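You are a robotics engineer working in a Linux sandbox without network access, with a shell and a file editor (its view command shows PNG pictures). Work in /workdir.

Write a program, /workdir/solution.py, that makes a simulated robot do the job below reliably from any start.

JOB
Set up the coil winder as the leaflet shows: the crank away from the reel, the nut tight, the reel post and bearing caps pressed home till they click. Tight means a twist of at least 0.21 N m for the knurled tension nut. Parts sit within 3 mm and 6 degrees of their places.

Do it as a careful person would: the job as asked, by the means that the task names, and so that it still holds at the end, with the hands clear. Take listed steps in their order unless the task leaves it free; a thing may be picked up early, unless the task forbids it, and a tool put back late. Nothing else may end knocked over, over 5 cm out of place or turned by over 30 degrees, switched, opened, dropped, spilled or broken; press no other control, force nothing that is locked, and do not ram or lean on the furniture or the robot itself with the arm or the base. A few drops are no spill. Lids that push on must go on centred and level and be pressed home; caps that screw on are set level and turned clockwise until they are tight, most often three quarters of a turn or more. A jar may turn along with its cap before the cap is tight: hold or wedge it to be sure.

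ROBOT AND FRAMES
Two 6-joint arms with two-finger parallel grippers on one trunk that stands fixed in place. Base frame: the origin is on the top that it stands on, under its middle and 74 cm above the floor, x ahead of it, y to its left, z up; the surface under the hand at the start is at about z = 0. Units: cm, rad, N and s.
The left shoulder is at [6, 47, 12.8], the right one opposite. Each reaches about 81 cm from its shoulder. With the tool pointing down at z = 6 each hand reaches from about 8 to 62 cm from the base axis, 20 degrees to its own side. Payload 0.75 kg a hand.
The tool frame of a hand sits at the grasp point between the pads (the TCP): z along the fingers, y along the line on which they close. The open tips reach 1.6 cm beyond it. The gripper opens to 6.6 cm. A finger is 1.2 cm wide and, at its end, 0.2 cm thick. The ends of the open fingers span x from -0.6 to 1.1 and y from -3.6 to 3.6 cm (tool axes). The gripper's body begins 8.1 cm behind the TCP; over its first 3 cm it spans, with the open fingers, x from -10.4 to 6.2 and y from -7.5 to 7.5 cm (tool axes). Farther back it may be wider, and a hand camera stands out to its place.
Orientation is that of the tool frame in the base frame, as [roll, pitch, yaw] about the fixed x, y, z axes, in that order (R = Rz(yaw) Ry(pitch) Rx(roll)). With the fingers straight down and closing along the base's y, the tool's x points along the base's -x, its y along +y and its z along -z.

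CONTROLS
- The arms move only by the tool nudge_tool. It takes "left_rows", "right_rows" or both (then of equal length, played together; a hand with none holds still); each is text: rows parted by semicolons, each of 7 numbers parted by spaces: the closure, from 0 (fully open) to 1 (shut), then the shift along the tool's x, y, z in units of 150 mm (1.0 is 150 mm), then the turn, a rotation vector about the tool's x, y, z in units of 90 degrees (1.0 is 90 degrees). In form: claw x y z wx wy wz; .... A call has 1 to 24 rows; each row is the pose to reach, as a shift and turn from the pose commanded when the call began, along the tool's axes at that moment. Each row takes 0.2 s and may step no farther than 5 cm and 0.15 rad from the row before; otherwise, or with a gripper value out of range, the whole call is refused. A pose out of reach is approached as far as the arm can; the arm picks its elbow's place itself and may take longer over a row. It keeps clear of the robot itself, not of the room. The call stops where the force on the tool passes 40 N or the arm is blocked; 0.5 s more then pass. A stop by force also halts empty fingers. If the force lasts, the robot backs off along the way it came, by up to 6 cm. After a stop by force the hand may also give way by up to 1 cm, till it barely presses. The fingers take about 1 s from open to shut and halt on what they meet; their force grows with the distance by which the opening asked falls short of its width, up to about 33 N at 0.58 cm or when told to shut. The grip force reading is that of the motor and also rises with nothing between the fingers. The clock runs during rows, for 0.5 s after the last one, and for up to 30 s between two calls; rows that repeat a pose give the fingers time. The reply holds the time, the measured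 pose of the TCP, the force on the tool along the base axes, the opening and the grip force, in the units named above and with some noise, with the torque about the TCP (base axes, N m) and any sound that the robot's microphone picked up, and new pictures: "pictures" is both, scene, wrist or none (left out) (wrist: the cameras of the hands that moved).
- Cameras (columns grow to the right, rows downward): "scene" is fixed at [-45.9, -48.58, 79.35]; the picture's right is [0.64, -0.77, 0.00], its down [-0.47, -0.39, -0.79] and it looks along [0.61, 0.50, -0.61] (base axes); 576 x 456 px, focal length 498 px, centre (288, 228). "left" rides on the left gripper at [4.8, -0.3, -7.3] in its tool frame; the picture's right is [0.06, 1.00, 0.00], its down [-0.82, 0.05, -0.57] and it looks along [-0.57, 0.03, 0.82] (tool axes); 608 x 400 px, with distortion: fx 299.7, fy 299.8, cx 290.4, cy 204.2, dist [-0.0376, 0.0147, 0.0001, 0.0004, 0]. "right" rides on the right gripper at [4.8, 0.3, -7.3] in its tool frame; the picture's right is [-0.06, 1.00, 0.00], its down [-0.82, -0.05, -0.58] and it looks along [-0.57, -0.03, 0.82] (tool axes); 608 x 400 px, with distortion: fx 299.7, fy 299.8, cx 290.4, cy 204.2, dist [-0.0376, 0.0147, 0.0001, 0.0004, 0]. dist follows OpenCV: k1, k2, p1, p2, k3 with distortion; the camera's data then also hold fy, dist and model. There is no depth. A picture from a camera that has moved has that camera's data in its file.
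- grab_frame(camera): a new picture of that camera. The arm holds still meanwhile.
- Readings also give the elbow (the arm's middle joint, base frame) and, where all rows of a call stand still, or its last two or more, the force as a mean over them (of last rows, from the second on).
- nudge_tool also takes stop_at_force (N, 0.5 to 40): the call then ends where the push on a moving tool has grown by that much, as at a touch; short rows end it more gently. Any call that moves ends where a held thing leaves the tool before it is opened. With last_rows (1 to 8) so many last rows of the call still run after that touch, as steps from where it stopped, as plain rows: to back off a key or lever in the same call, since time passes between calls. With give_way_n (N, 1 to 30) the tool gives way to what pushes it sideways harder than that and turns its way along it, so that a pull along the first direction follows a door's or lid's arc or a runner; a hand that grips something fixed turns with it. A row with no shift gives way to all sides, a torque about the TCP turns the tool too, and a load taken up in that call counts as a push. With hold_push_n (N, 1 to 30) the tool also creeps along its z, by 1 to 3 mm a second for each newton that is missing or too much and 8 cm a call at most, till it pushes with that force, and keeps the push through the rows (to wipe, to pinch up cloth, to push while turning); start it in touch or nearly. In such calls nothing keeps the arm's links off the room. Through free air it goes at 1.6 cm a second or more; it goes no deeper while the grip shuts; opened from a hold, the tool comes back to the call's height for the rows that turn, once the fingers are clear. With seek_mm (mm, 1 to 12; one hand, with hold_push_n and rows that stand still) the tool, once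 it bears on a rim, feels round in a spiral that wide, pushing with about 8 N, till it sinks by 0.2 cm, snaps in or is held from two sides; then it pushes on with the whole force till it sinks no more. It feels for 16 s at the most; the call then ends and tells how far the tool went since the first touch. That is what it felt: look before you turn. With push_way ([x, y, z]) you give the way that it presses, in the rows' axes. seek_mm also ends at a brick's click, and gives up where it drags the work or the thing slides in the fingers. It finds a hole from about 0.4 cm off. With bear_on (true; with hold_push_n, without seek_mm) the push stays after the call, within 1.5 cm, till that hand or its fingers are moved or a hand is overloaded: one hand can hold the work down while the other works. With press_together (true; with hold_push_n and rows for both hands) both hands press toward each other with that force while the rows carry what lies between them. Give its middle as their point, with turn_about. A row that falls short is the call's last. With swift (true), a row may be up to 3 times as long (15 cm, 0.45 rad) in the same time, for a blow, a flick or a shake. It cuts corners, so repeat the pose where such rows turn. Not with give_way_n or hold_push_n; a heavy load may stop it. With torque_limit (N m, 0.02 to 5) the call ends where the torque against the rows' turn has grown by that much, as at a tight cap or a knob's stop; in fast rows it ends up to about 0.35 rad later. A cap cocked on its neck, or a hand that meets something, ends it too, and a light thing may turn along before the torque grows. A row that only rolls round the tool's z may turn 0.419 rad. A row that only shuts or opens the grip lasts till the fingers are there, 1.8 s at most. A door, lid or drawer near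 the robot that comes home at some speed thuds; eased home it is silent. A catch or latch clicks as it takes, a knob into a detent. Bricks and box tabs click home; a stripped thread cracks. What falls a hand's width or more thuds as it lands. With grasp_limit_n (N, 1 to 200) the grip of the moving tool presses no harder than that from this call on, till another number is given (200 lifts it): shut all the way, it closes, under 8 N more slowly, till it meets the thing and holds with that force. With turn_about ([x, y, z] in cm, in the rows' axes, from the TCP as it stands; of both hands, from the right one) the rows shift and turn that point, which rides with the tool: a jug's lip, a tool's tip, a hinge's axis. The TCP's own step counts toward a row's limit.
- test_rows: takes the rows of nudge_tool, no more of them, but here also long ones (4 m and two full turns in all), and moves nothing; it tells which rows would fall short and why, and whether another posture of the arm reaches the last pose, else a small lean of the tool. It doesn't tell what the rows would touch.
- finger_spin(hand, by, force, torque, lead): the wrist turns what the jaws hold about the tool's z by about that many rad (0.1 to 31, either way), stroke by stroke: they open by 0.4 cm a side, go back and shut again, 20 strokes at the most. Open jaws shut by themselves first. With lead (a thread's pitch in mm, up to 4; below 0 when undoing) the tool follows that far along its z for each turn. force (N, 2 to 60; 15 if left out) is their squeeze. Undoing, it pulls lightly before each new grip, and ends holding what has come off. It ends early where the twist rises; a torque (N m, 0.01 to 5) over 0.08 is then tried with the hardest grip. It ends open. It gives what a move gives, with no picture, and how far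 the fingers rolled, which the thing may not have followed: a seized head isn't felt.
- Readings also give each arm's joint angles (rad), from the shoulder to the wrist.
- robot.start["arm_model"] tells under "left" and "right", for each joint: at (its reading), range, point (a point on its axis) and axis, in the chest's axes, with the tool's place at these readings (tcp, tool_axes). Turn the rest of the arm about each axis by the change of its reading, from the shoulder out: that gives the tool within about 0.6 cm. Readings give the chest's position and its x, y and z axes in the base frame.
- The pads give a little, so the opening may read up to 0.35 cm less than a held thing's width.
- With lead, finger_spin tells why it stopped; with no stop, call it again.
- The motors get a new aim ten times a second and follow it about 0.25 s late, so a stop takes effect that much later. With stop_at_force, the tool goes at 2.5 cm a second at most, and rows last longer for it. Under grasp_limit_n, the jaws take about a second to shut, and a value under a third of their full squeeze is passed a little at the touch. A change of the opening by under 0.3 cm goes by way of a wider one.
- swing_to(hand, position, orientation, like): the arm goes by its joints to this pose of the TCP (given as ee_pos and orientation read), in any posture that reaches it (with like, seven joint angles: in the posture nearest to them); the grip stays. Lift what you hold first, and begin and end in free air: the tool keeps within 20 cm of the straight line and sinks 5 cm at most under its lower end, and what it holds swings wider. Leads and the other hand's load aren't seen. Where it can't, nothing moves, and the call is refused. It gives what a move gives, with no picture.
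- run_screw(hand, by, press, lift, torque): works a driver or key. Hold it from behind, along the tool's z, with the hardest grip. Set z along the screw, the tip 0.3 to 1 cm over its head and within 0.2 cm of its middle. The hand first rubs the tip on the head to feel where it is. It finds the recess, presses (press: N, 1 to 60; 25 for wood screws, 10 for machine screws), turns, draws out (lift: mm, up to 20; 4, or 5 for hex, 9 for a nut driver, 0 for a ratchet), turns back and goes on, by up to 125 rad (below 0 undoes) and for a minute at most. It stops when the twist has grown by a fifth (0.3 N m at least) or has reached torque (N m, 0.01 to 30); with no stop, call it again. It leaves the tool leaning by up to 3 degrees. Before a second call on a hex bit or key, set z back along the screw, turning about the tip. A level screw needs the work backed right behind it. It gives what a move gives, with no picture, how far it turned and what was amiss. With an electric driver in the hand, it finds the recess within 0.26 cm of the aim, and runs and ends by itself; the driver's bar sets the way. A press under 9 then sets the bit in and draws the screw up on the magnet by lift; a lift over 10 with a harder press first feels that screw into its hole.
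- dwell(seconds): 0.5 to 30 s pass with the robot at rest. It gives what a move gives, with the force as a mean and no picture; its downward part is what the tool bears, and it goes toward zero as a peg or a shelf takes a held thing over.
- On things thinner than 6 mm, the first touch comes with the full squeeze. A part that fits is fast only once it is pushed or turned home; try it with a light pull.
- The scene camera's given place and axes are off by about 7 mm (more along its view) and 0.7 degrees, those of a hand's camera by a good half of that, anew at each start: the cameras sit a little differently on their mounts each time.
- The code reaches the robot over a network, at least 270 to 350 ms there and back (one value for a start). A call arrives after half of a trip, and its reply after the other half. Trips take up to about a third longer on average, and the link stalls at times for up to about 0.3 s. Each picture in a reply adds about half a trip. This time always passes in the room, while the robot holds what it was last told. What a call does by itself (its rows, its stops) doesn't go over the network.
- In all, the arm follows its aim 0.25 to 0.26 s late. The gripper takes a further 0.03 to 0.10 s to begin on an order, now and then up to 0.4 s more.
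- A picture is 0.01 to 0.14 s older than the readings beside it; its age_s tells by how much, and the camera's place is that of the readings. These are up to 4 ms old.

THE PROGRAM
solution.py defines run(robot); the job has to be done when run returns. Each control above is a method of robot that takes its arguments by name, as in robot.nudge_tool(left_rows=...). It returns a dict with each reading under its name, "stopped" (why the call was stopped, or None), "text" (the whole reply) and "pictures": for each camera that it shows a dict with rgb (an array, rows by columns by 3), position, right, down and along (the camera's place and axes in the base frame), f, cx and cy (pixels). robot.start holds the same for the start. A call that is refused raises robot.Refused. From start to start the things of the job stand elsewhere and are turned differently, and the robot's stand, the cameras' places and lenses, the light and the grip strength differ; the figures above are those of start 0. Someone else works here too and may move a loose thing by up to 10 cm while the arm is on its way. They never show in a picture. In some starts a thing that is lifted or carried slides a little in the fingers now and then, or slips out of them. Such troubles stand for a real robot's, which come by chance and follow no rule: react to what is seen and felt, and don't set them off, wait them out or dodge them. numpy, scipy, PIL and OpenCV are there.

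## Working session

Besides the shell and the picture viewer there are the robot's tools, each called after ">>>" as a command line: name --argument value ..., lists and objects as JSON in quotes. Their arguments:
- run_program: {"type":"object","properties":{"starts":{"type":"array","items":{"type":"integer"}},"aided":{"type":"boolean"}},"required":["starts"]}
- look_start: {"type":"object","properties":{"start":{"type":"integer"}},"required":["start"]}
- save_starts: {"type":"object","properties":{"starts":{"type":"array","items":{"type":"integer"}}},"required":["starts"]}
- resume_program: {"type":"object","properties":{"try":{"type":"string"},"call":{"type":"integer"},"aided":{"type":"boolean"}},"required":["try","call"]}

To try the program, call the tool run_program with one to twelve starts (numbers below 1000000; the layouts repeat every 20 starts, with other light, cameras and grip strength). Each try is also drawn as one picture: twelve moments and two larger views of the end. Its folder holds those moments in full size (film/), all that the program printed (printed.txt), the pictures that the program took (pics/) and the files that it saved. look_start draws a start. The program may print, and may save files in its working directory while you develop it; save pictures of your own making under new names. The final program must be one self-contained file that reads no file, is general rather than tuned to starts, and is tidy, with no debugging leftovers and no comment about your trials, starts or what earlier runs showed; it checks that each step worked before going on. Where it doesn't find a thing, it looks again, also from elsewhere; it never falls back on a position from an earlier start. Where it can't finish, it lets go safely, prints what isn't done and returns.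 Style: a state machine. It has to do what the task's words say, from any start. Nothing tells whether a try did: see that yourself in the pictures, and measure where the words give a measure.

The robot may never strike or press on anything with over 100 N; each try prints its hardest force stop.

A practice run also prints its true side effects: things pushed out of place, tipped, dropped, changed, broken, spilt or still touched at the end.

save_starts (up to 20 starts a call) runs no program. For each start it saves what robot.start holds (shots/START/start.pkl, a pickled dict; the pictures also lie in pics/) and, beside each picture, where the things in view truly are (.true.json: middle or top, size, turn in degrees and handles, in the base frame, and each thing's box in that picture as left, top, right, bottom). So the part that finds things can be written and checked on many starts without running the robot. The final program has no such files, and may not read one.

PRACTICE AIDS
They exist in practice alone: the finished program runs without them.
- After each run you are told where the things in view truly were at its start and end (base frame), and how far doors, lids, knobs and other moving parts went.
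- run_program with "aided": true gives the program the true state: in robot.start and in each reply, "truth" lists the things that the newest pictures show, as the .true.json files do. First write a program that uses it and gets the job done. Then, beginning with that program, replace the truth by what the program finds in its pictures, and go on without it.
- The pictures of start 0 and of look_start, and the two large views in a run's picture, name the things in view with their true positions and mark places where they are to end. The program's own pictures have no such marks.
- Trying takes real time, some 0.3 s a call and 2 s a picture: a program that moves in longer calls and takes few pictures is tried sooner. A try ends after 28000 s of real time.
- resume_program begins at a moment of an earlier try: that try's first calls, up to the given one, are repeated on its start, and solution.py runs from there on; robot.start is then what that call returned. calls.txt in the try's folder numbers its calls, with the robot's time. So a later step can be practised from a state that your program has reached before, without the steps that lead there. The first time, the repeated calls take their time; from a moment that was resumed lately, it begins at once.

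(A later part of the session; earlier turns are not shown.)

```bash
cd /workdir && cat src/g_bench.py src/h_plan.py
```

```text
# ----------------------------------------------------------------------- keeping clear of things

PAD = np.array([0.38, 0.0, 1.0])
PLATE_BODY = block(PLATE_HALF, -PLATE_TOP, 0)
# The empty rack and the mandrel's cradle, in the frame of the plate that they are screwed down with.
RACK = block((5.0, 7.3), -PLATE_TOP, -0.55, (7.55, 25.5))
CRADLE = [block((1.8, 6.4), -PLATE_TOP, -1.9, (6.0, -25.5))]
CRADLE += [block((1.8, 0.7), -PLATE_TOP, 0.9, (6.0, y)) for y in (-19.8, -31.2)]
IN_CRADLE = Pose([6.0, -25.5, 0.6], rot(90 * DEG * X))
# The robot's camera mast: its foot, and the pole that leans back from it.
MAST = [(turned((5.2, 0), (5.2, 11)), Pose()), (turned((3.6, 0), (3.6, 52)), Pose([0, 0, 8], rot(-18 * DEG * Y)))]
ARM_FOOT = [turned((10.6, 0), (10.6, 2.2)), turned((7.0, 0), (7.0, 17))]


def hand_spheres(opening):
    """Spheres (x, y, z, radius) that cover the hand, with a margin, in the tool's frame."""
    spheres = []
    for back in (0, 0.4, 0.8, 1.3, 1.9, 2.6, 3.4, 4.3, 5.3, 6.6, 8.2):
        spread, radius = min(back, 6.6), 0.06 + 0.07 * back
        for x in np.linspace(-0.15 - 0.39 * spread, 0.92 + 0.28 * spread, 3):
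            for y in (radius, 0.2 + 0.42 * spread):
                spheres += [(x, side * (opening / 2 + y), 1.6 - back, radius) for side in (-1, 1)]
    spheres += [(x, y, -9.5, 2.2) for x in (-2.3, 1.2) for y in np.linspace(-6.6, 6.6, 7)]
    spheres += [(x, y, -12.2, 3.2) for x in (-6, -10) for y in (-1, 1)]
    spheres += [(4.8, 0, -7.6, 2.4), (3, 0, -8.5, 1.5), (0, 0, -13, 4.5), (0, 0, -17, 4.8), (0, 0, -20, 4.8)]
    return np.array(spheres)


def part_spheres(solid):
    points = np.vstack([piece.corners[::3 if piece.is_round else 1] for piece in solid.pieces])
    return np.c_[np.vstack([points, (points + solid.middle) / 2]), np.full(2 * len(points), 0.1)]


def placed(poses, spheres):
    """Centres of spheres as carried by each of the poses."""
    return spheres[:, :3] @ np.swapaxes(poses.R, -1, -2) + poses.p[..., None, :]


class Bench:
    """What is known to be on the bench."""

    def __init__(self, arms):
        self.pose, self.clutter, self.parts = None, None, []
        self.others = MAST + [(piece, Pose(arm.model.shoulder * [1, 1, 0])) for arm in arms for piece in ARM_FOOT]

    def missing(self):
        return [kind for kind in KINDS if sum(part.kind is kind for part in self.parts) < kind.count]

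    def loose(self):
        return [part for part in self.parts if not part.fitted]

    def obstacles(self, skip):
        fixed = [(piece, self.pose) for piece in [PLATE_BODY, RACK] + CRADLE] if self.pose else []
        return self.others + fixed + [(piece, part.pose) for part in self.parts if part not in skip
                                      for piece in part.kind.solid.pieces]

    def floor(self, points):
        """The points on the bench top, the plate or the rack that lie under these."""
        local, height = self.pose.inv()(points), 0
        for piece in (PLATE_BODY, RACK):
            over = (abs(local - piece.middle) < piece.half)[..., :2].all(-1)
            height = np.where(over, 2 * piece.half[2], height)
        return points * [1, 1, 0] + height[..., None] * Z

    def gap(self, centres, radii, skip=(), enough=3.0):
        """For each set of spheres its least distance from anything but the bench top, up to `enough`."""
        least = np.where((centres[..., 2] < radii).any(-1), -1.0, enough)
        low, high = centres.min((0, 1)), centres.max((0, 1))
        for piece, pose in self.obstacles(skip):
            corners, margin = pose(piece.corners), enough + radii.max()
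            if (corners.min(0) < high + margin).all() and (corners.max(0) > low - margin).all():
                near = (centres[..., 2] - radii).min(0) < corners[:, 2].max() + enough
                distances = piece.distance(pose.inv()(centres[:, near])) - radii[near]
                least = np.minimum(least, distances.min(-1, initial=enough))
        return least

    def clearance(self, arm, q, spheres, skip=()):
        """The gap round an arm and its hand at each row of joint angles; negative where a row is NaN."""
        result, good = np.full(len(q), -9.0), ~np.isnan(q).any(-1)
        if good.any():
            model = arm.model
            _, joints, axes = model.chain(q[good] + model.errors[:6])
            elbow, wrist = joints[:, 2], joints[:, 4]
            heel = elbow - 5 * unit(np.cross(axes[:, 2], elbow - model.shoulder))
            links = np.stack([heel] + [elbow + (wrist - elbow) * share for share in np.arange(0, 1, 0.17)], 1)
            centres = np.concatenate([placed(model.tool(q[good]), spheres), links], 1)
            radii = np.r_[spheres[:, 3], 2.2, 5.5, 5, 4.5, 4, 4, 4]
            result[good] = self.gap(centres, radii, skip)
            if self.clutter:
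                result[good] = np.minimum(result[good], (self.clutter.distance(centres) - radii).min(-1))
        return result

    def hider(self, subject):
        """A test for which points of `subject` the other things hide from a view."""
        def hidden(points, view):
            eye, inward = view.pose.p, self.pose.inv()
            result = np.any([piece.hides(inward(points + 0.02 * Z), inward(eye))
                             for piece in (PLATE_BODY, RACK)], 0)
            rays = unit(points - eye)
            for part in self.parts:
                close = norm(np.cross(rays, part.middle - eye)) < part.kind.solid.radius
                if part is not subject and close.any():
                    result[close] |= part.hides(points[close], eye)
            return result
        return hidden


def raised(arm, q, height, farthest):
    """Joint angles with the hand lifted to a height and drawn in, or pushed out, to suit it."""
    model = arm.model
    tool, points, _ = model.chain(q + model.errors[:6])
    wrist = points[4] - model.shoulder
    rise = wrist[2] + max(0, height - tool.p[2])
    out = np.clip(norm(wrist[:2]), 29, min(farthest, math.sqrt(max((WRIST_REACH - 2) ** 2 - rise ** 2, 900))))
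    bend = math.acos(min(1, math.hypot(out, rise) / ARM_LENGTH))
    shoulder, elbow = np.array([math.atan2(out, rise) - bend - 0.2, 2 * bend + 0.2]) - model.errors[1:3]
    pitch = np.clip(q[[1, 2, 4]].sum() - shoulder - elbow, 0.4, model.limits[4, 1] - 0.1)
    return np.array([q[0], shoulder, elbow, q[3], pitch, q[5]])


def route(bench, arm, goal, spheres, skip=()):
    """Rows of joint angles that take the hand to `goal` clear of everything."""
    start, best = arm.goal, (-np.inf, None)
    ends = bench.clearance(arm, np.array([start, goal]), spheres, skip)
    for height, farthest in [(None, None), (13, 60), (18, 60), (24, 60), (24, 40), (30, 32)]:
        stops = [start, goal] if height is None else [start, raised(arm, start, height, farthest),
                                                      raised(arm, goal, height, farthest), goal]
        fine = np.vstack([arm.rows_between(a, b, 1.5) for a, b in zip(stops, stops[1:])])
        along = np.cumsum(norm(np.diff(fine, axis=0, prepend=[start]) * [40, 40, 30, 20, 20, 4]))
        wanted = np.minimum(1.5, np.minimum(ends[0] + 0.15 * along, ends[1] + 0.15 * (along[-1] - along)) - 0.2)
        spare = (bench.clearance(arm, fine, spheres, skip) - wanted).min()
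        if spare > best[0]:
            best = spare, np.vstack([arm.rows_between(a, b) for a, b in zip(stops, stops[1:])])
        if spare >= 0:
            break
    if best[0] < -1.0:
        raise Setback(f"the {arm.name} arm has no clear way")
    return best[1]


# ---------------------------------------------------------------------------------- planning a move

LEANS = np.add.outer([0, 90, 180, 270], [0, 10, -10, 20, -20, 35, -35, 45]).ravel() * DEG
EASY_MOVE, EXTRA_MOVE = 3.0, 2.5
LIFT = 4.0
SIGHT = rot(-25 * DEG * Y) @ Z


@dataclass
class Move:
    """Takes a part from `source` to `target`, with the tool at `hold` in the part's frame."""
    part: Part
    arm: Arm
    source: Pose
    hold: Pose
    width: float
    opening: float
    cost: float
    target: Pose = None
    to_seat: bool = False


def cheapest(moves):
    return min(filter(None, moves), key=lambda move: move.cost, default=None)


def workable(tools, slant=5.5 * DEG):
    """Which tool poses point down enough and close along a level line."""
    return (tools.R[..., 2, 2] < -math.cos(57 * DEG)) & (abs(tools.R[..., 2, 1]) < slant)


def hand_costs(bench, arm, tools, opening, lift, skip=()):
    """How awkward each tool pose is, counting the way up from it; infinite where it is impossible."""
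    spheres = hand_spheres(opening)
    low, high = arm.model.joints_for(tools), arm.model.joints_for(tools + lift * Z)
    low[np.isnan(high)] = high[np.isnan(low)] = np.nan
    gap = np.minimum(bench.clearance(arm, low, spheres, skip), bench.clearance(arm, high, spheres, skip))
    stretch = norm(tools.p + lift * Z - HAND_LENGTH * tools.R[..., 2] - arm.model.shoulder)
    roll = np.maximum(abs(low[:, 5]), abs(high[:, 5]))
    cost = 4 * np.exp(-gap / 0.3) - 0.2 * gap + 0.2 * np.maximum(stretch - 55, 0) + 0.05 * roll
    return np.where((gap > 0) & (stretch < WRIST_REACH - 0.6) & (roll < 2.85), cost, np.inf)


def lean_costs(tools):
    return 1.5 * np.arccos(np.clip(-tools.R[..., 2, 2], -1, 1)) + 8 * abs(tools.R[..., 2, 1])


def holds(kind, pose):
    """Ways to pinch a part: the poses that it may be taken to have, the tool's pose for each, and the width."""
    poses = pose @ kind.turnings
    if kind.reversible and abs(pose.R[2, 2]) < 0.99:
        poses = Pose.stack([*poses, *(poses @ Pose(kind.solid.height * Z, rot(math.pi * X)))])
    floor = pose(kind.solid.corners)[:, 2].min()
    for (height, direction, width), lean in itertools.product(kind.pinches, LEANS):
        axes = rot((direction - math.pi / 2) * Z) @ rot(lean * Y) @ TOOL_DOWN
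        hold, spheres = Pose(height * Z - axes @ PAD, axes), hand_spheres(width)
        sources, body = poses[workable(poses @ hold, 25 * DEG if kind.turns == 2 else 5.5 * DEG)], spheres[:, 3] > 1
        if len(sources.p) and (kind.solid.distance(hold(spheres[body, :3])) > spheres[body, 3] + 0.5).all():
            tools = sources @ hold
            lowest = placed(tools, spheres[:12])[..., 2].min(-1, keepdims=True)
            yield sources, tools + np.maximum(floor + 0.13 - lowest, 0) * Z, width


def pickups(bench, arms, part, pose, skip=()):
    """The best way to take a part from a pose for each arm, pinch and lean, cheapest first."""
    moves = []
    for (sources, tools, width), arm in itertools.product(holds(part.kind, pose), arms):
        openings = np.minimum(width + np.array([1.6, 0.7]), FULL_OPENING)
        costs = lean_costs(tools) + [hand_costs(bench, arm, tools, opening, LIFT, [part, *skip]) + penalty
                                     for opening, penalty in zip(openings, (0, 0.7))]
        tight, k = np.unravel_index(costs.argmin(), costs.shape)
        if costs.min() < np.inf:
            moves.append(Move(part, arm, sources[k], sources[k].inv() @ tools[k], width, openings[tight], costs.min()))
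    return sorted(moves, key=lambda move: move.cost)


def deliver(bench, moves, places, lift):
    """The cheapest of the pickups completed by one of the places, or None."""
    best = None
    for move in moves:
        if best and move.cost - 0.6 > best.cost:
            break
        targets = Pose.stack(places)[:, None] @ move.part.kind.turnings
        targets = targets[workable(targets @ move.hold)]
        tools = targets @ move.hold
        costs = move.cost + lean_costs(tools) + hand_costs(
            bench, move.arm, tools, min(move.width + 0.9, FULL_OPENING), lift, [move.part])
        if costs.min(initial=np.inf) < (best.cost if best else np.inf):
            best = replace(move, cost=costs.min(), target=targets[costs.argmin()])
    return best


def free_spots(bench, part, up):
    """Level places between the arms, well apart and best first, with room for a part to rest."""
    radius = norm(part.kind.resting(up, (0, 0, 0))(part.kind.solid.corners)[:, :2]).max()
    spots = bench.floor(floor_grid(((8, -30), (41, 31)), 1.5).reshape(-1, 3))
    rims = bench.floor(spots[:, None] + circle(radius + 1.5, count=12))
    holes = bench.pose([(*hole, 0) for hole in (POST_SOCKET, *PIN_HOLES, *UPRIGHT_SOCKETS)])
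    room = np.minimum(bench.clutter.distance(spots), norm(spots[:, None] - holes).min(1) - 0.5)
    for piece, pose in bench.obstacles([part]):
        room = np.where(spots[:, 2] < pose(piece.corners)[:, 2].max() - 0.2,
                        np.minimum(room, piece.distance(pose.inv()(spots + 0.4 * Z))), room)
    good = (room > radius + 1.5) & (rims[..., 2] == spots[:, 2:]).all(1)
    order = np.argsort(0.25 * norm(spots[:, :2] - [19, 0]) - np.minimum(room - radius, 4))
    chosen = []
    for spot in spots[order[good[order]]]:
        if all(norm(spot - other) > 7 for other in chosen):
            chosen.append(spot)
    return chosen[:7]


def set_downs(bench, moves, part):
    """Moves that put a part on a free spot, upright ones first."""
    for up in part.kind.ups if moves else ():
        for spot in free_spots(bench, part, up):
            for yaws in np.arange(0, 360, 20).reshape(1 if up is Z else 6, -1) * DEG:
                move = deliver(bench, moves, [part.kind.resting(up, spot, yaw) for yaw in yaws], LIFT)
                if move:
                    yield move


def plan(bench, arms, part, step):
    """The next move toward a step's seat: straight there, to a free spot first, or a neighbour out of the way."""
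    seat, lift = [bench.pose @ step.seat], step.depth + 2
    moves = pickups(bench, arms, part, part.pose)
    best = deliver(bench, moves, seat, lift)
    best = best and replace(best, to_seat=True)
    for count, first in enumerate(set_downs(bench, moves, part)):
        if best and best.cost < EASY_MOVE + 0.8 * count:
            break
        second = deliver(bench, pickups(bench, arms, part, first.target), seat, lift)
        first.cost += EXTRA_MOVE + (second.cost if second else 30 + 5 * first.target.tilt)
        best = cheapest([best, first])
    for other in sorted(bench.parts, key=lambda other: norm(other.middle - part.middle))[1:4]:
        if not best and not other.fitted and len(pickups(bench, arms, part, part.pose, [other])) > len(moves):
            best = cheapest(itertools.islice(set_downs(bench, pickups(bench, arms, other, other.pose), other), 4))
            best = best and replace(best, cost=50)
    return best


def viewpoints(bench, arms, point, distance, slant, count):
    """An arm, and tool poses from which its camera sees a point from different sides."""
    sides = np.arange(0, 360, 15) * DEG
    axes = rot(sides[:, None] * Z) @ TOOL_DOWN @ rot((25 * DEG - slant) * Y)
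    options = []
    for arm in arms:
        tools = Pose(point - axes @ (arm.model.mount.p + distance * SIGHT), axes)
        costs, chosen, total = hand_costs(bench, arm, tools, FULL_OPENING, 1), [], 0
        while len(chosen) < count and costs.min() < 1.5 + len(chosen):
            chosen.append(costs.argmin())
            total += costs.min() - 10
            apart = abs(wrap(sides - sides[chosen[-1]]))
            costs = costs + np.where(apart < 0.6, np.inf, np.maximum(1.5 - apart, 0))
        chosen.sort(key=lambda k: arm.joints_for(tools[k])[5])
        options.append((total, arm, [tools[k] for k in chosen]))
    return min(options, key=lambda option: option[0])[1:]
```

```bash
cd /workdir && cat src/i_find.py src/d2_parts.py
```

```text
# -------------------------------------------------------------------------------- finding the parts

CELL = 1 / 3
LEVELS = 0.8 * np.arange(1, 10)
BENCH_AREA = ((-6, -62), (58, 62))
ON_FLOOR = np.array([1, 1, 0.004, 0.0005, 0.0005, 0.3])
IN_HAND = np.array([0.07, 0.07, 0.04, 0.007, 0.007, 0.007])


def floor_grid(area, cell=CELL):
    (x0, y0), (x1, y1) = area
    return np.stack(np.broadcast_arrays(np.arange(x0, x1, cell)[:, None], np.arange(y0, y1, cell), 0.0), -1)


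def votes(views, colours, points, unseen=0.0):
    """For each colour the share of the views, near ones counting more, in which each point has it."""
    total, weight = np.float32(0.02 * unseen), np.float32(0.02)
    for view in views:
        local = view.local(points).astype(np.float32)
        pixels = view.lens.project(local).astype(np.float32)
        nearness = (sample(view.free, pixels) == 255) * (local[..., 2] > 2) * (900 / (local ** 2).sum(-1))
        total = total + nearness / 255 * np.array([sample(view.colours[colour], pixels) for colour in colours])
        weight = weight + nearness
    return total / weight


def template(kind, up):
    """Level slices that are positive in a resting part and negative round it."""
    reach = math.ceil(kind.solid.radius + 1.5)
    grid = floor_grid(((-reach, -reach), (reach + CELL / 2, reach + CELL / 2))) + LEVELS[:, None, None, None] * Z
    inside = kind.solid.distance(kind.resting(up, (0, 0, 0)).inv()(grid)) < 0.05
    inside = inside[inside.any((1, 2))]
    around = np.array([abs(CELL * ndimage.distance_transform_edt(~level) - 1) < 0.5 for level in inside])
    return (inside / inside.sum() - 0.8 * around / around.sum()).astype(np.float32)


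def guesses(kind, up, agreed, floor, vacant, most):
    """Poses in which a part may rest, from where the views agree on its colour."""
    slices = template(kind, up)
    middle = np.subtract(slices.shape[1:], 1) / 2
    yaws = np.arange(0, 1 if kind.turns > 2 and up is Z else 180, 12)
    for flip in (0,) if kind.reversible or abs(up[2]) == 1 else (0, 180):
        turns = [cv2.getRotationMatrix2D(middle, float(yaw + flip), 1) for yaw in yaws]
        scores = np.array([sum(cv2.filter2D(level, -1, cv2.warpAffine(shape, turn, shape.shape))
                               for level, shape in zip(agreed, slices)) for turn in turns])
        best = scores.max(0) * vacant
        peaks = np.argwhere((best == ndimage.maximum_filter(best, 7)) & (best > 0.1))
        for i, j in sorted(peaks, key=lambda peak: -best[tuple(peak)])[:most]:
            yield kind.resting(up, floor[i, j], (yaws[scores[:, i, j].argmax()] + flip) * DEG)


def views_of(bench, part, views, most=6, share=0.5):
    """The nearest views that show a good share of a part."""
    points, hidden = part.pose(part.kind.solid.inner), bench.hider(part)
    near = sorted(views, key=lambda view: norm(view.pose.p - part.middle))
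    shown = (view for view in near if view.shows(points).mean() > share and hidden(points, view).mean() < 1 - share)
    return list(itertools.islice(shown, most))


def spill(part, view):
    """The share of the band round a part's outline that has the part's colour too."""
    corners = cv2.convexHull(view.project(part.corners).astype(np.float32))[:, 0]
    sides = np.roll(corners, -1, 0) - corners
    band = corners + sides * np.array([0.2, 0.5, 0.8])[:, None, None] + 4 * unit(sides)[:, ::-1] * [1, -1]
    return np.average(sample(view.colours[part.kind.colour], band).mean(0), weights=norm(sides) + 1e-6) / 255


def likeness(kind, fit, views):
    """From 0 to 1, how well both the edges and the colour of a fitted part agree with the views."""
    share = votes(views, [kind.colour], fit.pose(kind.solid.inner)).mean()
    if kind.colour not in ("brass", "blue", "orange"):
        return float(fit.support * ramp(share, 0.05, 0.35))
    return float(fit.support * ramp(share, 0.1, 0.65) * (1 - np.mean([spill(Part(kind, fit.pose), view) for view in views])))


def best_fit(bench, part, views, spread=0.0, reaches=(6, 3, 2), sigma=ON_FLOOR):
    """Fits a resting part from starts up to `spread` cm off; gives its likeness and the fit."""
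    steps = [np.zeros(6)]
    if spread:
        steps += [np.r_[shift, 0, 0, 0] for shift in circle(spread, count=6)]
        if part.kind.turns == 2 or part.pose.tilt > 0.5:
            steps += [np.r_[0, 0, 0, 0, 0, spread * turn] for turn in (-0.8, -0.4, 0.4, 0.8)]
    fits = [fit_shape(part.kind.solid, Pose(part.middle).moved(step) @ Pose(-part.middle) @ part.pose,
                      views, sigma, reaches, bench.hider(part)) for step in steps]
    return max(((likeness(part.kind, fit, views), fit) for fit in fits), key=lambda pair: pair[0])


def floor_sigma(part):
    """How a resting part may differ from its pose, as far as a view from above can tell."""
    return ON_FLOOR * [1, 1, 1, 1, 1, 0.001 if part.kind.turns > 2 and part.pose.tilt < 0.5 else 1]


def in_hand(part, view):
    """The pose of a part in the fingers; it is taken to have slid only where that fits clearly better."""
    options = []
    for slide in np.arange(-0.5, 1.6, 0.25):
        sigma = IN_HAND * [1, 1, 2 if slide else 1, 1, 1, 1]
        fit = fit_shape(part.kind.solid, part.pose + slide * view.tool.R[:, 2], [view], sigma, (6, 3, 2, 2), axes=view.tool.R)
        options.append((fit.support - 0.12 * bool(slide), fit))
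    note("held", np.array([a for a, _ in options]), (view.tool.inv() @ max(options, key=lambda o: o[0])[1].pose).minus(view.tool.inv() @ part.pose) * MM)  #dev
    show("held " + part.kind.name, view, (part.kind.solid, part.pose), (part.kind.solid, max(options, key=lambda o: o[0])[1].pose))  #dev
    return max(options, key=lambda option: option[0])[1].pose


def covered(views, floor):
    """Where hardly a view shows the bare bench or plate."""
    return votes(views, ["wood", "green"], floor).sum(0) < 0.25


def overlap(part, other):
    inner = other.pose.inv()(part.pose(part.kind.solid.inner))
    return (other.kind.solid.distance(inner) < 0).mean() > 0.08


def find_parts(bench, views, area, likely):
    """Adds the missing parts that the views show within an area: first the plain ones, then the doubtful.

    `likely` lists kinds with poses off the floor that are tried as well.
    """
    floor, colours = bench.floor(floor_grid(area)), list({kind.colour for kind in bench.missing()})
    agreed = dict(zip(colours, np.stack([votes(views, colours, floor + height * Z) for height in LEVELS], 1)))
    bulk = CELL * ndimage.distance_transform_edt(covered(views, floor)) > 4
    beside_bulk = CELL * ndimage.distance_transform_edt(~bulk) > 4
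    for most, spread, least in ((5, 0, 0.68), (12, 0.5, 0.52)):
        vacant = beside_bulk & (bench.gap((floor + 0.9 * Z).reshape(-1, 1, 3), np.zeros(1)) > 0).reshape(bulk.shape)
        tries = [Part(kind, pose) for kind in bench.missing() for up in kind.ups
                 for pose in guesses(kind, up, agreed[kind.colour], floor, vacant, most)]
        found = []
        for part in tries + [Part(kind, pose, 0.15) for kind, pose in likely if kind in bench.missing()]:
            near = views_of(bench, part, views)
            if len(near) > 1:
                score, fit = best_fit(bench, part, near)
                if spread and score > 0.22:
                    score, fit = best_fit(bench, part, near, spread)
                found.append(Part(part.kind, fit.pose, score + part.likeness))
        for part in sorted(found, key=lambda part: -part.likeness):
            if part.likeness > least and part.kind in bench.missing() and not any(
                    overlap(part, other) or overlap(other, part) for other in bench.parts):
                bench.parts.append(part)


def bare_wood(bench, view):
    """A copy of a view with the known things blanked out and only broad patches counted as wood."""
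    view = copy.copy(view)
    view.colours = {"wood": cv2.morphologyEx(view.colours["wood"], cv2.MORPH_OPEN, np.ones((7, 7)))}
    view.free = view.free.copy()
    for piece, pose in bench.obstacles(()):
        corners = view.local(pose(piece.corners))
        if corners[:, 2].min() > 1:
            outline = cv2.convexHull(view.lens.project(corners).round().astype(np.int32))
            cv2.fillPoly(view.free, [outline], 0)
            cv2.polylines(view.free, [outline], True, 0, 9)
    return view


class Clutter:
    """The room that the leaflet, the wall and other things may fill, carved out of the survey's views."""
    STEP, AREA = 0.5, ((19, -74), (66, 74))

    def __init__(self, bench, views):
        views = [bare_wood(bench, view) for view in views]
        floor, heights = floor_grid(self.AREA, self.STEP), np.arange(0, 32, self.STEP)
        filled = votes(views, ["wood"], floor, unseen=1)[0] < 0.25
        labels = ndimage.label(filled)[0]
        filled &= np.bincount(labels.ravel())[labels] > 30
        leaflet, top = self.leaflet_top(filled, floor, bench.pose.p[1]), np.zeros(filled.shape)
        for height in heights:
            filled[filled] = votes(views, ["wood"], floor[filled] + height * Z)[0] < 0.25
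            top += self.STEP * filled
        empty = heights >= np.where(leaflet > 0, leaflet, top)[..., None]
        self.field = (self.STEP * (ndimage.distance_transform_edt(empty) - 0.5)).astype(np.float32)

    @staticmethod
    def leaflet_top(filled, floor, middle):
        """The height of the leaflet, which leans back from a straight foot behind the plate; zero beside it."""
        front = floor[filled.argmax(0), np.arange(filled.shape[1]), :2].astype(np.float32)
        aside = abs(front[:, 1] - middle)
        along, point = cv2.fitLine(front[aside < 16], cv2.DIST_L1, 0, 0.01, 0.01).reshape(2, 2)
        back = np.sign(along[1]) * np.array([along[1], -along[0]])
        foot = front[(abs((front - point) @ back) < 0.8) & (aside < 28) & filled.any(0)] @ along
        if len(foot) < 50:
            return np.zeros(filled.shape)
        within = abs(floor[..., :2] @ along - (foot.min() + foot.max()) / 2) < np.ptp(foot) / 2 + 0.5
        return within * np.clip(0.8 + 1.85 * (floor[..., :2] - point) @ back, 0, 28)

    def distance(self, points):
        cells = (points - np.r_[self.AREA[0], 0]) / self.STEP
        return ndimage.map_coordinates(self.field, np.moveaxis(cells, -1, 0), order=1, mode="nearest")


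# ------------------------------------------------------------------------------------ the parts

@dataclass(eq=False)
class Kind:
    """A sort of part. Its frame has z along its axis and, but for the mandrel, starts at its foot.

    pinches: where it may be gripped, as (height, direction of the squeeze, width).
    ups:     the directions that point up when it rests on a level floor, as it is fitted first.
    turns:   in how many ways round its axis it fits.
    """
    name: str
    count: int
    colour: str
    solid: Solid
    pinches: list
    ups: tuple = (Z, X)
    turns: int = 36

    @property
    def reversible(self):
        return self.solid.bore > 0 or len(self.solid.pieces) == 1

    @cached_property
    def turnings(self):
        """The turns about its axis that leave it as it was."""
        return Pose(np.zeros((self.turns, 3)), rot(np.arange(self.turns)[:, None] * 2 * math.pi / self.turns * Z))

    def resting(self, up, place, yaw=0.0):
        """Its pose on the floor point `place`."""
        turn = rot(yaw * Z) @ (rot(math.pi * X) if up[2] == -1 else turn_onto(up, Z))
        middle = turn @ self.solid.middle
        return Pose(np.subtract(place, [middle[0], middle[1], (self.solid.corners @ up).min()]), turn)


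PIN = Kind("guide pin", 2, "brass",
           Solid(turned((0.43, 0), (0.6, 0.17), (0.6, 4.43), (0.43, 4.6))), [(3.5, 0, 1.2)])
ROLLER = Kind("guide roller", 2, "white",
              Solid(turned((1.6, 0), (1.6, 0.6), (1.2, 1)), turned((1.2, 1), (1.6, 1.4), (1.6, 2)), bore=0.64),
              [(0.85, 0, 3.2)])
POST = Kind("reel post", 1, "grey",
            Solid(block((0.9, 0.9), 0, 1.5), turned((1.6, 1.5), (1.6, 1.9)),
                  turned((0.6, 1.9), (0.6, 7.55), (0.48, 7.67)), turned((0.39, 7.67), (0.39, 9.3), (0.3, 9.4))),
            [(6.3, angle * DEG, 1.2) for angle in range(0, 90, 10)], (Z, unit(X - 0.161 * Z)), 4)
DISC = Kind("cork brake disc", 1, "cork", Solid(turned((2.2, 0), (2.2, 0.8)), bore=0.65), [(0.75, 0, 4.4)])
REEL = Kind("copper wire reel", 1, "orange",
            Solid(turned((2.8, 0), (2.8, 0.3)), turned((2.5, 0.3), (2.5, 3.7)), turned((2.8, 3.7), (2.8, 4)), bore=0.7),
            [(3.3, 0, 5.6)])
COLLAR = Kind("blue collar", 1, "blue", Solid(turned((1.6, 0), (1.6, 1.2)), bore=0.65), [(0.8, 0, 3.2)])
NUT = Kind("knurled tension nut", 1, "brass",
           Solid(turned((1.37, 0), (1.49, 0.12), (1.49, 1.28), (1.37, 1.4)), bore=0.47), [(0.9, 0, 3.0)])
UPRIGHT = Kind("winder upright", 2, "grey",
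               Solid(block((1.5, 0.8), 0, 1.6), block((2, 0.8), 1.6, 6.4),
                     *mirrored(0.8, (0.54, 6.4), (2, 6.4), (2, 7.7), (1.9, 7.8), (0.73, 7.8), (0.54, 7.61))),
               [(5.2, 90 * DEG, 1.6), (6.0, 0, 4.0)], (Z, Y, X, -Z), 2)
MANDREL = Kind("crank mandrel", 1, "grey",
               Solid(turned((0.5, -7.15), (0.5, -4.75)), turned((1, -4.75), (1, 4.75)),
                     turned((0.5, 4.75), (0.5, 7.45)), turned((2.3, 7.45), (2.3, 8.45)), spacing=0.35),
               [(1.0, 0, 2.0)], (unit(X + 0.107 * Z),))
CAP = Kind("bearing cap", 2, "black",
           Solid(Piece([*block((2.4, 0.9), 0.8, 1.7).corners, *rectangle((0, 0), (2.3, 0.8), 1.8)]),
                 *mirrored(0.9, (2.06, 0.8), (2.4, 0.8), (2.4, 0), (2.18, 0), (2.06, 0.12))),
           [(1.35, 90 * DEG, 1.8), (1.0, 0, 4.8)], (Z, Y, -Z, X), 2)
KINDS = (PIN, ROLLER, POST, DISC, REEL, COLLAR, NUT, UPRIGHT, MANDREL, CAP)


@dataclass(eq=False)
class Part:
    kind: Kind
    pose: Pose
    likeness: float = 0.0
    examined: bool = False
    fitted: bool = False

    @property
    def middle(self):
        return self.pose(self.kind.solid.middle)

    @property
    def corners(self):
        return self.pose(self.kind.solid.corners)

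    def hides(self, points, eye):
        inward = self.pose.inv()
        return self.kind.solid.hides(inward(points), inward(eye))


@dataclass(eq=False)
class Step:
    """A part's seat in the plate's frame, how far it slides to get there, and whether it clicks home."""
    kind: Kind
    seat: Pose
    depth: float
    clicks: bool = False


NUT_TRAVEL, NUT_PITCH = 0.75, 0.125
LEAFLET = [*(Step(PIN, Pose([*hole, -1.6]), 1.6) for hole in PIN_HOLES),
           *(Step(ROLLER, Pose([*hole, 0]), 3.0) for hole in PIN_HOLES),
           Step(POST, Pose([*POST_SOCKET, -1.5]), 1.5, True),
           Step(DISC, Pose([*POST_SOCKET, 0.4]), 7.5),
           Step(REEL, Pose([*POST_SOCKET, 1.2]), 6.7),
           Step(COLLAR, Pose([*POST_SOCKET, 5.2]), 2.7),
           Step(NUT, Pose([*POST_SOCKET, 6.4 + NUT_TRAVEL]), 0.8),
           *(Step(UPRIGHT, Pose([*socket, -1.6]), 1.6) for socket in UPRIGHT_SOCKETS),
           Step(MANDREL, Pose([*np.mean(UPRIGHT_SOCKETS, 0), 5.3], rot(90 * DEG * X)), 1.4),
           *(Step(CAP, Pose([*socket, 5.4]), 0.8, True) for socket in UPRIGHT_SOCKETS)]
```

```bash
cd /workdir && cat src/e_model.py; cat dev/harness.py 2>/dev/null || ls dev; cat dev/load.py; cat n; cat dev/calls.py
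```

```text
# ------------------------------------------------------------------- kinematics and calibration

HAND_LENGTH = 20.0
ARM_LENGTH = 60.6
WRIST_REACH = 59.6


def pose_of(reply, hand):
    return Pose(reply[hand + "_ee_pos"], Rotation.from_euler("xyz", reply[hand + "_orientation"]).as_matrix())


class ArmModel:
    """An arm's kinematics as its motors read them, and the errors that give the true pose.

    errors: joint offsets (6), then a shift and turn each of the arm's foot (6) and its tool (6).
    """
    ERROR_SIGMA = np.r_[np.array([1.0, 0.7, 0.7, 3, 2, 2]) * DEG, [0.1] * 3, [0.2 * DEG] * 3,
                        [0.1] * 3, [0.3 * DEG] * 3]

    def __init__(self, start, hand):
        given = start["arm_model"][hand]
        self.joints = [k for k, axis in enumerate(given["axis"]) if any(axis)]
        chest = Pose(start["chest position"], Rotation.from_matrix(np.transpose(start["chest axes"])).as_matrix())
        self.home = np.array(given["at"])[self.joints]
        self.limits = np.array(given["range"])[self.joints]
        self.points = chest(given["point"])[self.joints]
        self.axes = unit(np.array(given["axis"])[self.joints] @ chest.R.T)
        self.tcp = chest @ Pose(given["tcp"], Rotation.from_matrix(np.transpose(given["tool_axes"])).as_matrix())
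        self.shoulder = self.points[1]
        self.errors = np.zeros(len(self.ERROR_SIGMA))
        picture = start["pictures"][hand]
        axes = Rotation.from_matrix(np.transpose([picture[k] for k in ("right", "down", "along")])).as_matrix()
        self.mount = pose_of(start, hand).inv() @ Pose(picture["position"], axes)

    def chain(self, q):
        """The tool's pose as read at joint angles q, and the joints' points and axes."""
        turns = rot(self.axes * (q - self.home)[..., None])
        link = Pose(np.zeros(q.shape[:-1] + (3,)), np.broadcast_to(np.eye(3), q.shape[:-1] + (3, 3)))
        points, axes = [], []
        for k in range(6):
            points.append(link.p + link.R @ self.points[k])
            axes.append(link.R @ self.axes[k])
            link = link @ Pose(self.points[k] - turns[..., k, :, :] @ self.points[k], turns[..., k, :, :])
        return link @ self.tcp, np.stack(points, -2), np.stack(axes, -2)

    def tool(self, q, errors=None):
        """The true pose of the fingers at joint angles q."""
        errors = self.errors if errors is None else errors
        foot = Pose(self.shoulder).moved(errors[..., 6:12]) @ Pose(-self.shoulder)
        return foot @ self.chain(q + errors[..., :6])[0] @ Pose().moved(errors[..., 12:18])

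    def solve(self, pose, q):
        """The joint angles near q at which the tool is read at `pose`."""
        q = np.broadcast_to(q, pose.p.shape[:-1] + (6,))
        for _ in range(25):
            now, points, axes = self.chain(q)
            miss = pose.minus(now)
            if abs(miss).max() < 1e-5:
                break
            slope = np.concatenate([np.cross(axes, now.p[..., None, :] - points), 20 * axes], -1)
            normal = slope @ np.swapaxes(slope, -1, -2) + 1e-3 * np.eye(6)
            step = np.linalg.solve(normal, slope @ (miss * [1, 1, 1, 20, 20, 20])[..., None])[..., 0]
            q = q + step / np.maximum(1, 2.5 * abs(step[..., :5]).max(-1, keepdims=True))
        return q

    def joints_for(self, pose):
        """Joint angles that truly bring the fingers to `pose`; NaN where there are none."""
        foot = Pose(self.shoulder).moved(self.errors[6:12]) @ Pose(-self.shoulder)
        pose = foot.inv() @ pose @ Pose().moved(self.errors[12:18]).inv()
        wrist = pose.p - HAND_LENGTH * pose.R[..., 2] - self.shoulder
        near = (norm(wrist) < WRIST_REACH) & (norm(wrist[..., :2]) > 8)
        wrist, pose = wrist[near], pose[near]
        azimuth = np.arctan2(wrist[:, 1], wrist[:, 0])
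        bend = np.arccos(norm(wrist) / ARM_LENGTH)
        shoulder, elbow = np.arccos(unit(wrist)[:, 2]) - bend - 0.2, 2 * bend + 0.2
        yaw = np.arctan2(-pose.R[:, 1, 0] - pose.R[:, 0, 1], pose.R[:, 1, 1] - pose.R[:, 0, 0])
        seed = np.c_[-azimuth, shoulder, elbow, 0 * yaw, math.pi - shoulder - elbow, azimuth - yaw]
        q = np.full(near.shape + (6,), np.nan)
        if near.any():
            q[near] = wrap(self.solve(pose, seed) - self.errors[:6])
        within = ((q > self.limits[:, 0] + 0.05) & (q < self.limits[:, 1] - 0.05)).all(-1) & (q[..., 4] > 0.25)
        return np.where(within[..., None], q, np.nan)


def find_mount(arm, views):
    """Places a hand's camera relative to its fingers, which alone stay sharp in the mean picture."""
    mean = View(arm, np.mean([view.image for view in views], 0, np.float32).round(), views[0].q, FULL_OPENING)
    mean.pose, mean.free = arm.model.mount, np.full(arm.lens.shape, 255, np.uint8)
    outlines = [finger_outline(side, np.mean([view.opening for view in views])) for side in (-1, 1)]
    fingers = Outline([line[k:k + 2] for line in outlines for k in (0, 2, 3)], 0.13)
    shifts = itertools.product((-0.4, 0, 0.4), (-0.3, 0, 0.3), (-1, 0, 1))
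    fits = [fit_shape(fingers, Pose(), [mean], [0.8] * 3 + [0.3 * DEG] * 3, (12, 5, 2),
                      start=Pose(mean.pose.R @ shift)) for shift in shifts]
    best = max(fits, key=lambda fit: fit.support)
    arm.model.mount = best.pose.inv() @ arm.model.mount
    return best.support > 0.8


@dataclass
class Sighting:
    """A thing's pose in a camera's frame; `weight` whitens a miss given in that frame."""
    arm: object
    q: np.ndarray
    thing: object
    pose: Pose
    weight: np.ndarray


def sighting(view, thing, fit, floor=0.02):
    both = np.kron(np.eye(2), view.pose.R)
    spread = np.linalg.inv(both.T @ fit.information @ both + 1e-3 * np.eye(6))
    spread += np.diag([floor] * 3 + [floor / 20] * 3) ** 2
    return Sighting(view.arm, view.q, thing, view.pose.inv() @ fit.pose, np.linalg.cholesky(np.linalg.inv(spread)).T)


def calibrate(arms, sightings):
    """Adjusts both arms' errors, and the level poses of the things sighted, to all sightings."""
    things = list({id(seen.thing): seen.thing for seen in sightings}.values())
    size, delta = len(ArmModel.ERROR_SIGMA), 1e-5
    column = {id(thing): len(arms) * size + 3 * k for k, thing in enumerate(things)}
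    level = np.eye(6)[[0, 1, 5]]
    stiffness = np.r_[np.tile(ArmModel.ERROR_SIGMA, len(arms)), np.tile([5, 5, 0.3], len(things))] ** -2.0
    for scale in (300, 30, 10, 4, 4, 4):
        normal = np.diag(stiffness)
        pull = -stiffness * np.concatenate([arm.model.errors for arm in arms] + [np.zeros(3 * len(things))])
        for index, arm in enumerate(arms):
            own = [seen for seen in sightings if seen.arm is arm]
            if not own:
                continue
            q, measured = np.array([seen.q for seen in own]), Pose.stack([seen.pose for seen in own])
            places = Pose.stack([seen.thing.pose for seen in own])
            errors = arm.model.errors + np.vstack([np.zeros(size), delta * np.eye(size)])[:, None]
            cameras = (arm.model.tool(q, errors) @ arm.model.mount).inv()
            misses = np.concatenate([(cameras @ places).minus(measured),
                                     (cameras[0] @ places.moved(delta * level[:, None])).minus(measured)])
            misses = apply(np.array([seen.weight for seen in own]), misses)
            for k, seen in enumerate(own):
                columns = np.r_[index * size + np.arange(size), column[id(seen.thing)] + np.arange(3)]
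                slope = (misses[1:, k] - misses[0, k]) / delta
                trust = 1 / (1 + (norm(misses[0, k]) / scale) ** 2)
                normal[np.ix_(columns, columns)] += trust * slope @ slope.T
                pull[columns] -= trust * slope @ misses[0, k]
        step = np.linalg.solve(normal, pull)
        for index, arm in enumerate(arms):
            arm.model.errors = arm.model.errors + step[index * size:(index + 1) * size]
        for thing in things:
            thing.pose = thing.pose.moved(step[column[id(thing)]:][:3] @ level)
MM=np.array([10,10,10,57.3,57.3,57.3])
_T={}
def truth(part):
    r=_R[0]; c=[t for t in r.truth if t['name']==part.kind.name] or [t for t in r.alltruth if t['name']==part.kind.name]
    if not c: return ''
    t=min(c,key=lambda t:norm(part.middle-t['centre'])); return f"T{(np.array(t['centre'])-part.middle)*10} y{t['yaw']} t{t.get('tilt')}"
def _dump(obj,name,skip=None):
    class P(pickle.Pickler):
        def persistent_id(s,o):
            if isinstance(o,Logged): return 'robot'
            if skip is not None and o is skip: return 'clutter'
            if isinstance(o,np.ndarray) and o.ndim==3 and o.dtype==np.uint8 and skip is not None: return 'pic'
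            if isinstance(o,Kind): return 'kind '+o.name
            if isinstance(o,Step): return f'step {LEAFLET.index(o)}'
            if isinstance(o,type) and globals().get(o.__name__) is o and o.__module__==Pose.__module__: return 'class '+o.__name__
    with open(name,'wb') as f: P(f).dump(obj)
def _undump(path,robot):
    class U(pickle.Unpickler):
        def persistent_load(s,p):
            if p=='robot': return robot
            if p=='pic': return None
            if p=='clutter': return _undump(os.path.dirname(path)+'/clutter.pkl',robot)
            if p.startswith('kind '): return [k for k in KINDS if k.name==p[5:]][0]
            if p.startswith('step '): return LEAFLET[int(p[5:])]
            return globals()[p[6:]]
    return U(open(path,'rb')).load()
def checkpoint(job,state):
    os.makedirs('ck',exist_ok=True)
    if job.bench.clutter:
        if not os.path.exists('ck/clutter.pkl'): _dump(job.bench.clutter,'ck/clutter.pkl')
        _dump(job,f'ck/{_R[0].n:04d}_{state.__name__}.pkl',job.bench.clutter)
    note('>',state.__name__,f'cpu {time.process_time():.0f}')
    if STOP and STOP(job,state): raise SystemExit
def resume(robot,job,state):
    if not RESUME: return job,state
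    old=_undump(RESUME,robot); name=os.path.basename(RESUME)[:-4]; robot.n=int(name[:4])
    for k,v in job.__dict__.items(): old.__dict__.setdefault(k,v)
    for a in old.arms:
        for k,v in [b for b in job.arms if b.name==a.name][0].__dict__.items(): a.__dict__.setdefault(k,v)
    return old,getattr(old,name[5:])
RESUME=STOP=None
_run=run
def run(robot):
    r=Logged(robot)
    if RESUME:
        first=pickle.load(open(os.path.dirname(RESUME)+'/../start.pkl','rb')); r.start=first
    pickle.dump(dict(r.start),open('start.pkl','wb'))
    try: _run(r)
    except SystemExit: pass
import sys; sys.path.insert(0,'/workdir/dev')
import pickle, types, time
from core import *
from mont import mont
np.set_printoptions(precision=3,suppress=True,linewidth=200)
class NS: 
    def __init__(s,**k): s.__dict__.update(k)
def load(run,verbose=False):
    L=pickle.load(open(f'/workdir/runs/{run}/log.pkl','rb')); st=L[0][2]
    arms={h:NS(name=h,model=ArmModel(st,h),lens=Lens(st['pictures'][h])) for h in('left','right')}; V=[]
    for i,l in enumerate(L[1:],1):
        r=l[2]
        for h,pic in r.get('pictures',{}).items():
            if h=='scene' or r['stopped']: continue
            m=arms[h].model; q=m.solve(pose_of(r,h),np.array(r[h+'_joint angles'])[m.joints]); v=View(arms[h],pic['rgb'],q,r[h+'_width']); v.i=i; V.append(v)
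    T={(t['name'],*t['centre']):t for l in L for t in l[2].get('truth',[])}
    plate=NS(pose=None); S=[]
    for h in('right','left'):
        W=[v for v in V if v.arm is arms[h]]
        ok=find_mount(arms[h],[v for v in W[:9] if v.opening>6.4])
        if not ok: print('mount?')
        for v in W: v.update()
        if plate.pose is None: plate.pose=search_plate(W[:9])
        for v in W[:9]:
            g=search_plate([v],plate.pose)
            if g is None: continue
            f=fit_shape(PLATE,g,[v],FREE,(20,12,6,3,2)); v.sup=f.support
            if f.support>0.7: S.append(sighting(v,plate,f))
            else: print('plate?',v.i,f.support,f.count)
    calibrate(list(arms.values()),S)
    for v in V: v.update()
    return NS(arms=arms,V=V,T=list(T.values()),plate=plate,S=S)
if __name__=='__main__':
  for s in(20,22,25,8,30,33,37,39):
    t=time.time(); d=load(f'006_start{s}')
    E=np.array([(( a.arm.model.tool(a.q)@a.arm.model.mount)@a.pose).minus(d.plate.pose) for a in d.S])
    print(s,len(d.S),d.plate.pose.p,round(d.plate.pose.yaw/DEG,2),'rms',(E[:,:3].std(0)*10).round(2),(E[:,3:].std(0)/DEG).round(2),round(time.time()-t,1))
    for a in d.arms.values(): e=a.model.errors; print('  ',(e[:6]/DEG).round(1),e[6:9].round(2),(e[9:12]/DEG).round(2),e[12:15].round(2),(e[15:]/DEG).round(2))
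def ds(s):
    d=pickle.load(open(f'/workdir/dev/d{s}.pkl','rb')); d.W=[]
    for a in d.arms.values():
        W=[v for v in d.V if v.arm is a][:21]; d.W+=W
        g=np.stack(np.meshgrid(np.arange(5,42.),np.arange(-50,50.),[0]),-1).reshape(-1,3); g=g[~PLATE_BODY.contains(d.plate.pose.inv()(g+Z))]
        a.wood=np.median(tones(np.vstack([sample(v.image,v.project(g))[v.shows(g)] for v in W])),0)
    return d
def bench_of(s):
    d=ds(s); K={k.name:k for k in KINDS}; arms=list(d.arms.values())
    for a in arms: a.side=1 if a.name=='left' else -1
    b=Bench(arms); b.pose=d.plate.pose; b.parts=[Part(K[n],p,sc) for sc,n,p in pickle.load(open(f'/tmp/A{s}.pkl','rb'))]; b.clutter=Clutter(b,d.W); return d,arms,b
def clutter_pic(b):
    h=(b.clutter.field<0).sum(-1)*.5; im=cv2.applyColorMap((h*8).clip(0,255).astype(np.uint8),cv2.COLORMAP_JET); im[h==0]=255; im=cv2.resize(im,None,fx=3,fy=3,interpolation=cv2.INTER_NEAREST)
    for pc,P in b.obstacles(()): cv2.polylines(im,[cv2.convexHull((((P(pc.corners)[:,:2]-Clutter.AREA[0])*6+1)[:,::-1]).astype(np.int32))],True,(0,0,0))
    return im[::-1,::-1]
#!/bin/sh
# n RUN FROM TO [grep -v pattern]
awk -v a=$2 -v b=$3 '$1>=a && $1<=b' /workdir/runs/$1/notes.txt | grep -v " > ${4:+\|$4}" | sed 's/  */ /g; s/\[ /[/g; s/ \]/]/g' | cut -c1-${W:-170}
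from lg import *
L=readlog(sys.argv[1]); a,b=int(sys.argv[2]),int(sys.argv[3]); off=int(sys.argv[4]) if len(sys.argv)>4 else 0
for i in range(a,b+1):
    n,k,r=L[i-off]; h='left' if 'left_rows' in k or k.get('hand')=='left' else 'right'; rows=k.get(h+'_rows','').split(';')
    print(i,r['t'],h[0],len(rows),[round(float(x),3) for x in rows[-1].split()],r[h+'_ee_pos'],r[h+'_joint angles'][6],'F',r[h+'_force'],'M',r[h+'_moment'],r[h+'_width'],r[h+'_grasp_force'],r.get('heard',''),(r['stopped'] or '')[:60])
```

```bash
cd /workdir && for s in 0 10 1 5 19 3 7 17 13; do echo "=== $s"; grep -n "SETBACK" runs/019_start$s/notes.txt | head -4 | cut -c1-150; head -3 runs/019_start$s/printed.txt; tail -1 runs/019_start$s/notes.txt; done; ls runs/019_start0/ck | tail -30 | tr '\n' ' '
```

```text
=== 0
97:157 353s SETBACK choose the left arm has no clear way
100:161 365s SETBACK choose the left arm has no clear way
103:165 376s SETBACK choose the left arm has no clear way
106:169 388s SETBACK choose the left arm has no clear way
Setback in state choose: the left arm has no clear way
Setback in state choose: the left arm has no clear way
Setback in state choose: the left arm has no clear way
179 415s > finish cpu 50
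=== 10
55:104 264s SETBACK insert a pose is out of the right arm's reach
109:180 394s SETBACK choose the left arm has no clear way
112:184 403s SETBACK choose the left arm has no clear way
115:188 412s SETBACK choose the left arm has no clear way
Setback in state insert: a pose is out of the right arm's reach
Setback in state choose: the left arm has no clear way
Setback in state choose: the left arm has no clear way
202 442s > finish cpu 54
=== 1
320:493 950s SETBACK pick the fingers did not get round the bearing cap
332:504 987s SETBACK pick the fingers did not get round the bearing cap
344:515 1024s SETBACK pick the fingers did not get round the bearing cap
356:526 1060s SETBACK pick the fingers did not get round the bearing cap
Setback in state pick: the fingers did not get round the bearing cap
Setback in state pick: the fingers did not get round the bearing cap
Setback in state pick: the fingers did not get round the bearing cap
534 1087s > finish cpu 65
=== 5
44:74 199s SETBACK pick the fingers did not get round the guide pin
81:91 244s SETBACK pick the fingers did not get round the guide pin
118:104 285s SETBACK pick the fingers did not get round the guide pin
Setback in state pick: the fingers did not get round the guide pin
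Setback in state pick: the fingers did not get round the guide pin
Setback in state pick: the fingers did not get round the guide pin
113 315s > finish cpu 37
=== 19
129:230 478s SETBACK insert the reel post did not go into its seat
185:317 626s SETBACK carry the left arm stopped: stopped in row 9 (left hand): the held thing left the tool; the commanded pose is now the measured on
230:364 726s SETBACK pick the fingers did not get round the blue collar
256:381 787s SETBACK pick the fingers did not get round the blue collar
Setback in state insert: the reel post did not go into its seat
Setback in state carry: the left arm stopped: stopped in row 9 (left hand): the held thing left the tool; the commanded pose is now the measured one
Setback in state pick: the fingers did not get round the blue collar
399 838s > finish cpu 86
=== 3
No way was found to take the winder upright; looking again.
No way was found to take the winder upright; looking again.
No way was found to take the winder upright; looking again.
513 1090s > finish cpu 129
=== 7
132:243 481s SETBACK insert the reel post did not go into its seat
Setback in state insert: the reel post did not go into its seat
No way was found to take the winder upright; looking again.
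Not done: winder upright, crank mandrel, bearing cap, bearing cap
605 1202s > finish cpu 69
=== 17
No way was found to take the reel post; looking again.
No way was found to take the reel post; looking again.
No way was found to take the reel post; looking again.
217 569s > finish cpu 66
=== 13
59:114 285s SETBACK insert a pose is out of the left arm's reach
66:116 289s SETBACK insert a pose is out of the left arm's reach
73:118 292s SETBACK insert a pose is out of the left arm's reach
80:120 296s SETBACK insert a pose is out of the left arm's reach
Setback in state insert: a pose is out of the left arm's reach
Setback in state insert: a pose is out of the left arm's reach
Setback in state insert: a pose is out of the left arm's reach
136 325s > finish cpu 44
0098_look.pkl 0100_pick.pkl 0109_carry.pkl 0111_insert.pkl 0122_press.pkl 0126_check.pkl 0127_advance.pkl 0127_choose.pkl 0127_look.pkl 0128_pick.pkl 0137_carry.pkl 0138_insert.pkl 0149_press.pkl 0153_check.pkl 0154_advance.pkl 0154_choose.pkl 0157_recover.pkl 0159_choose.pkl 0161_recover.pkl 0163_choose.pkl 0165_recover.pkl 0167_choose.pkl 0169_recover.pkl 0171_choose.pkl 0173_recover.pkl 0175_choose.pkl 0177_recover.pkl 0179_choose.pkl 0179_finish.pkl clutter.pkl 
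```

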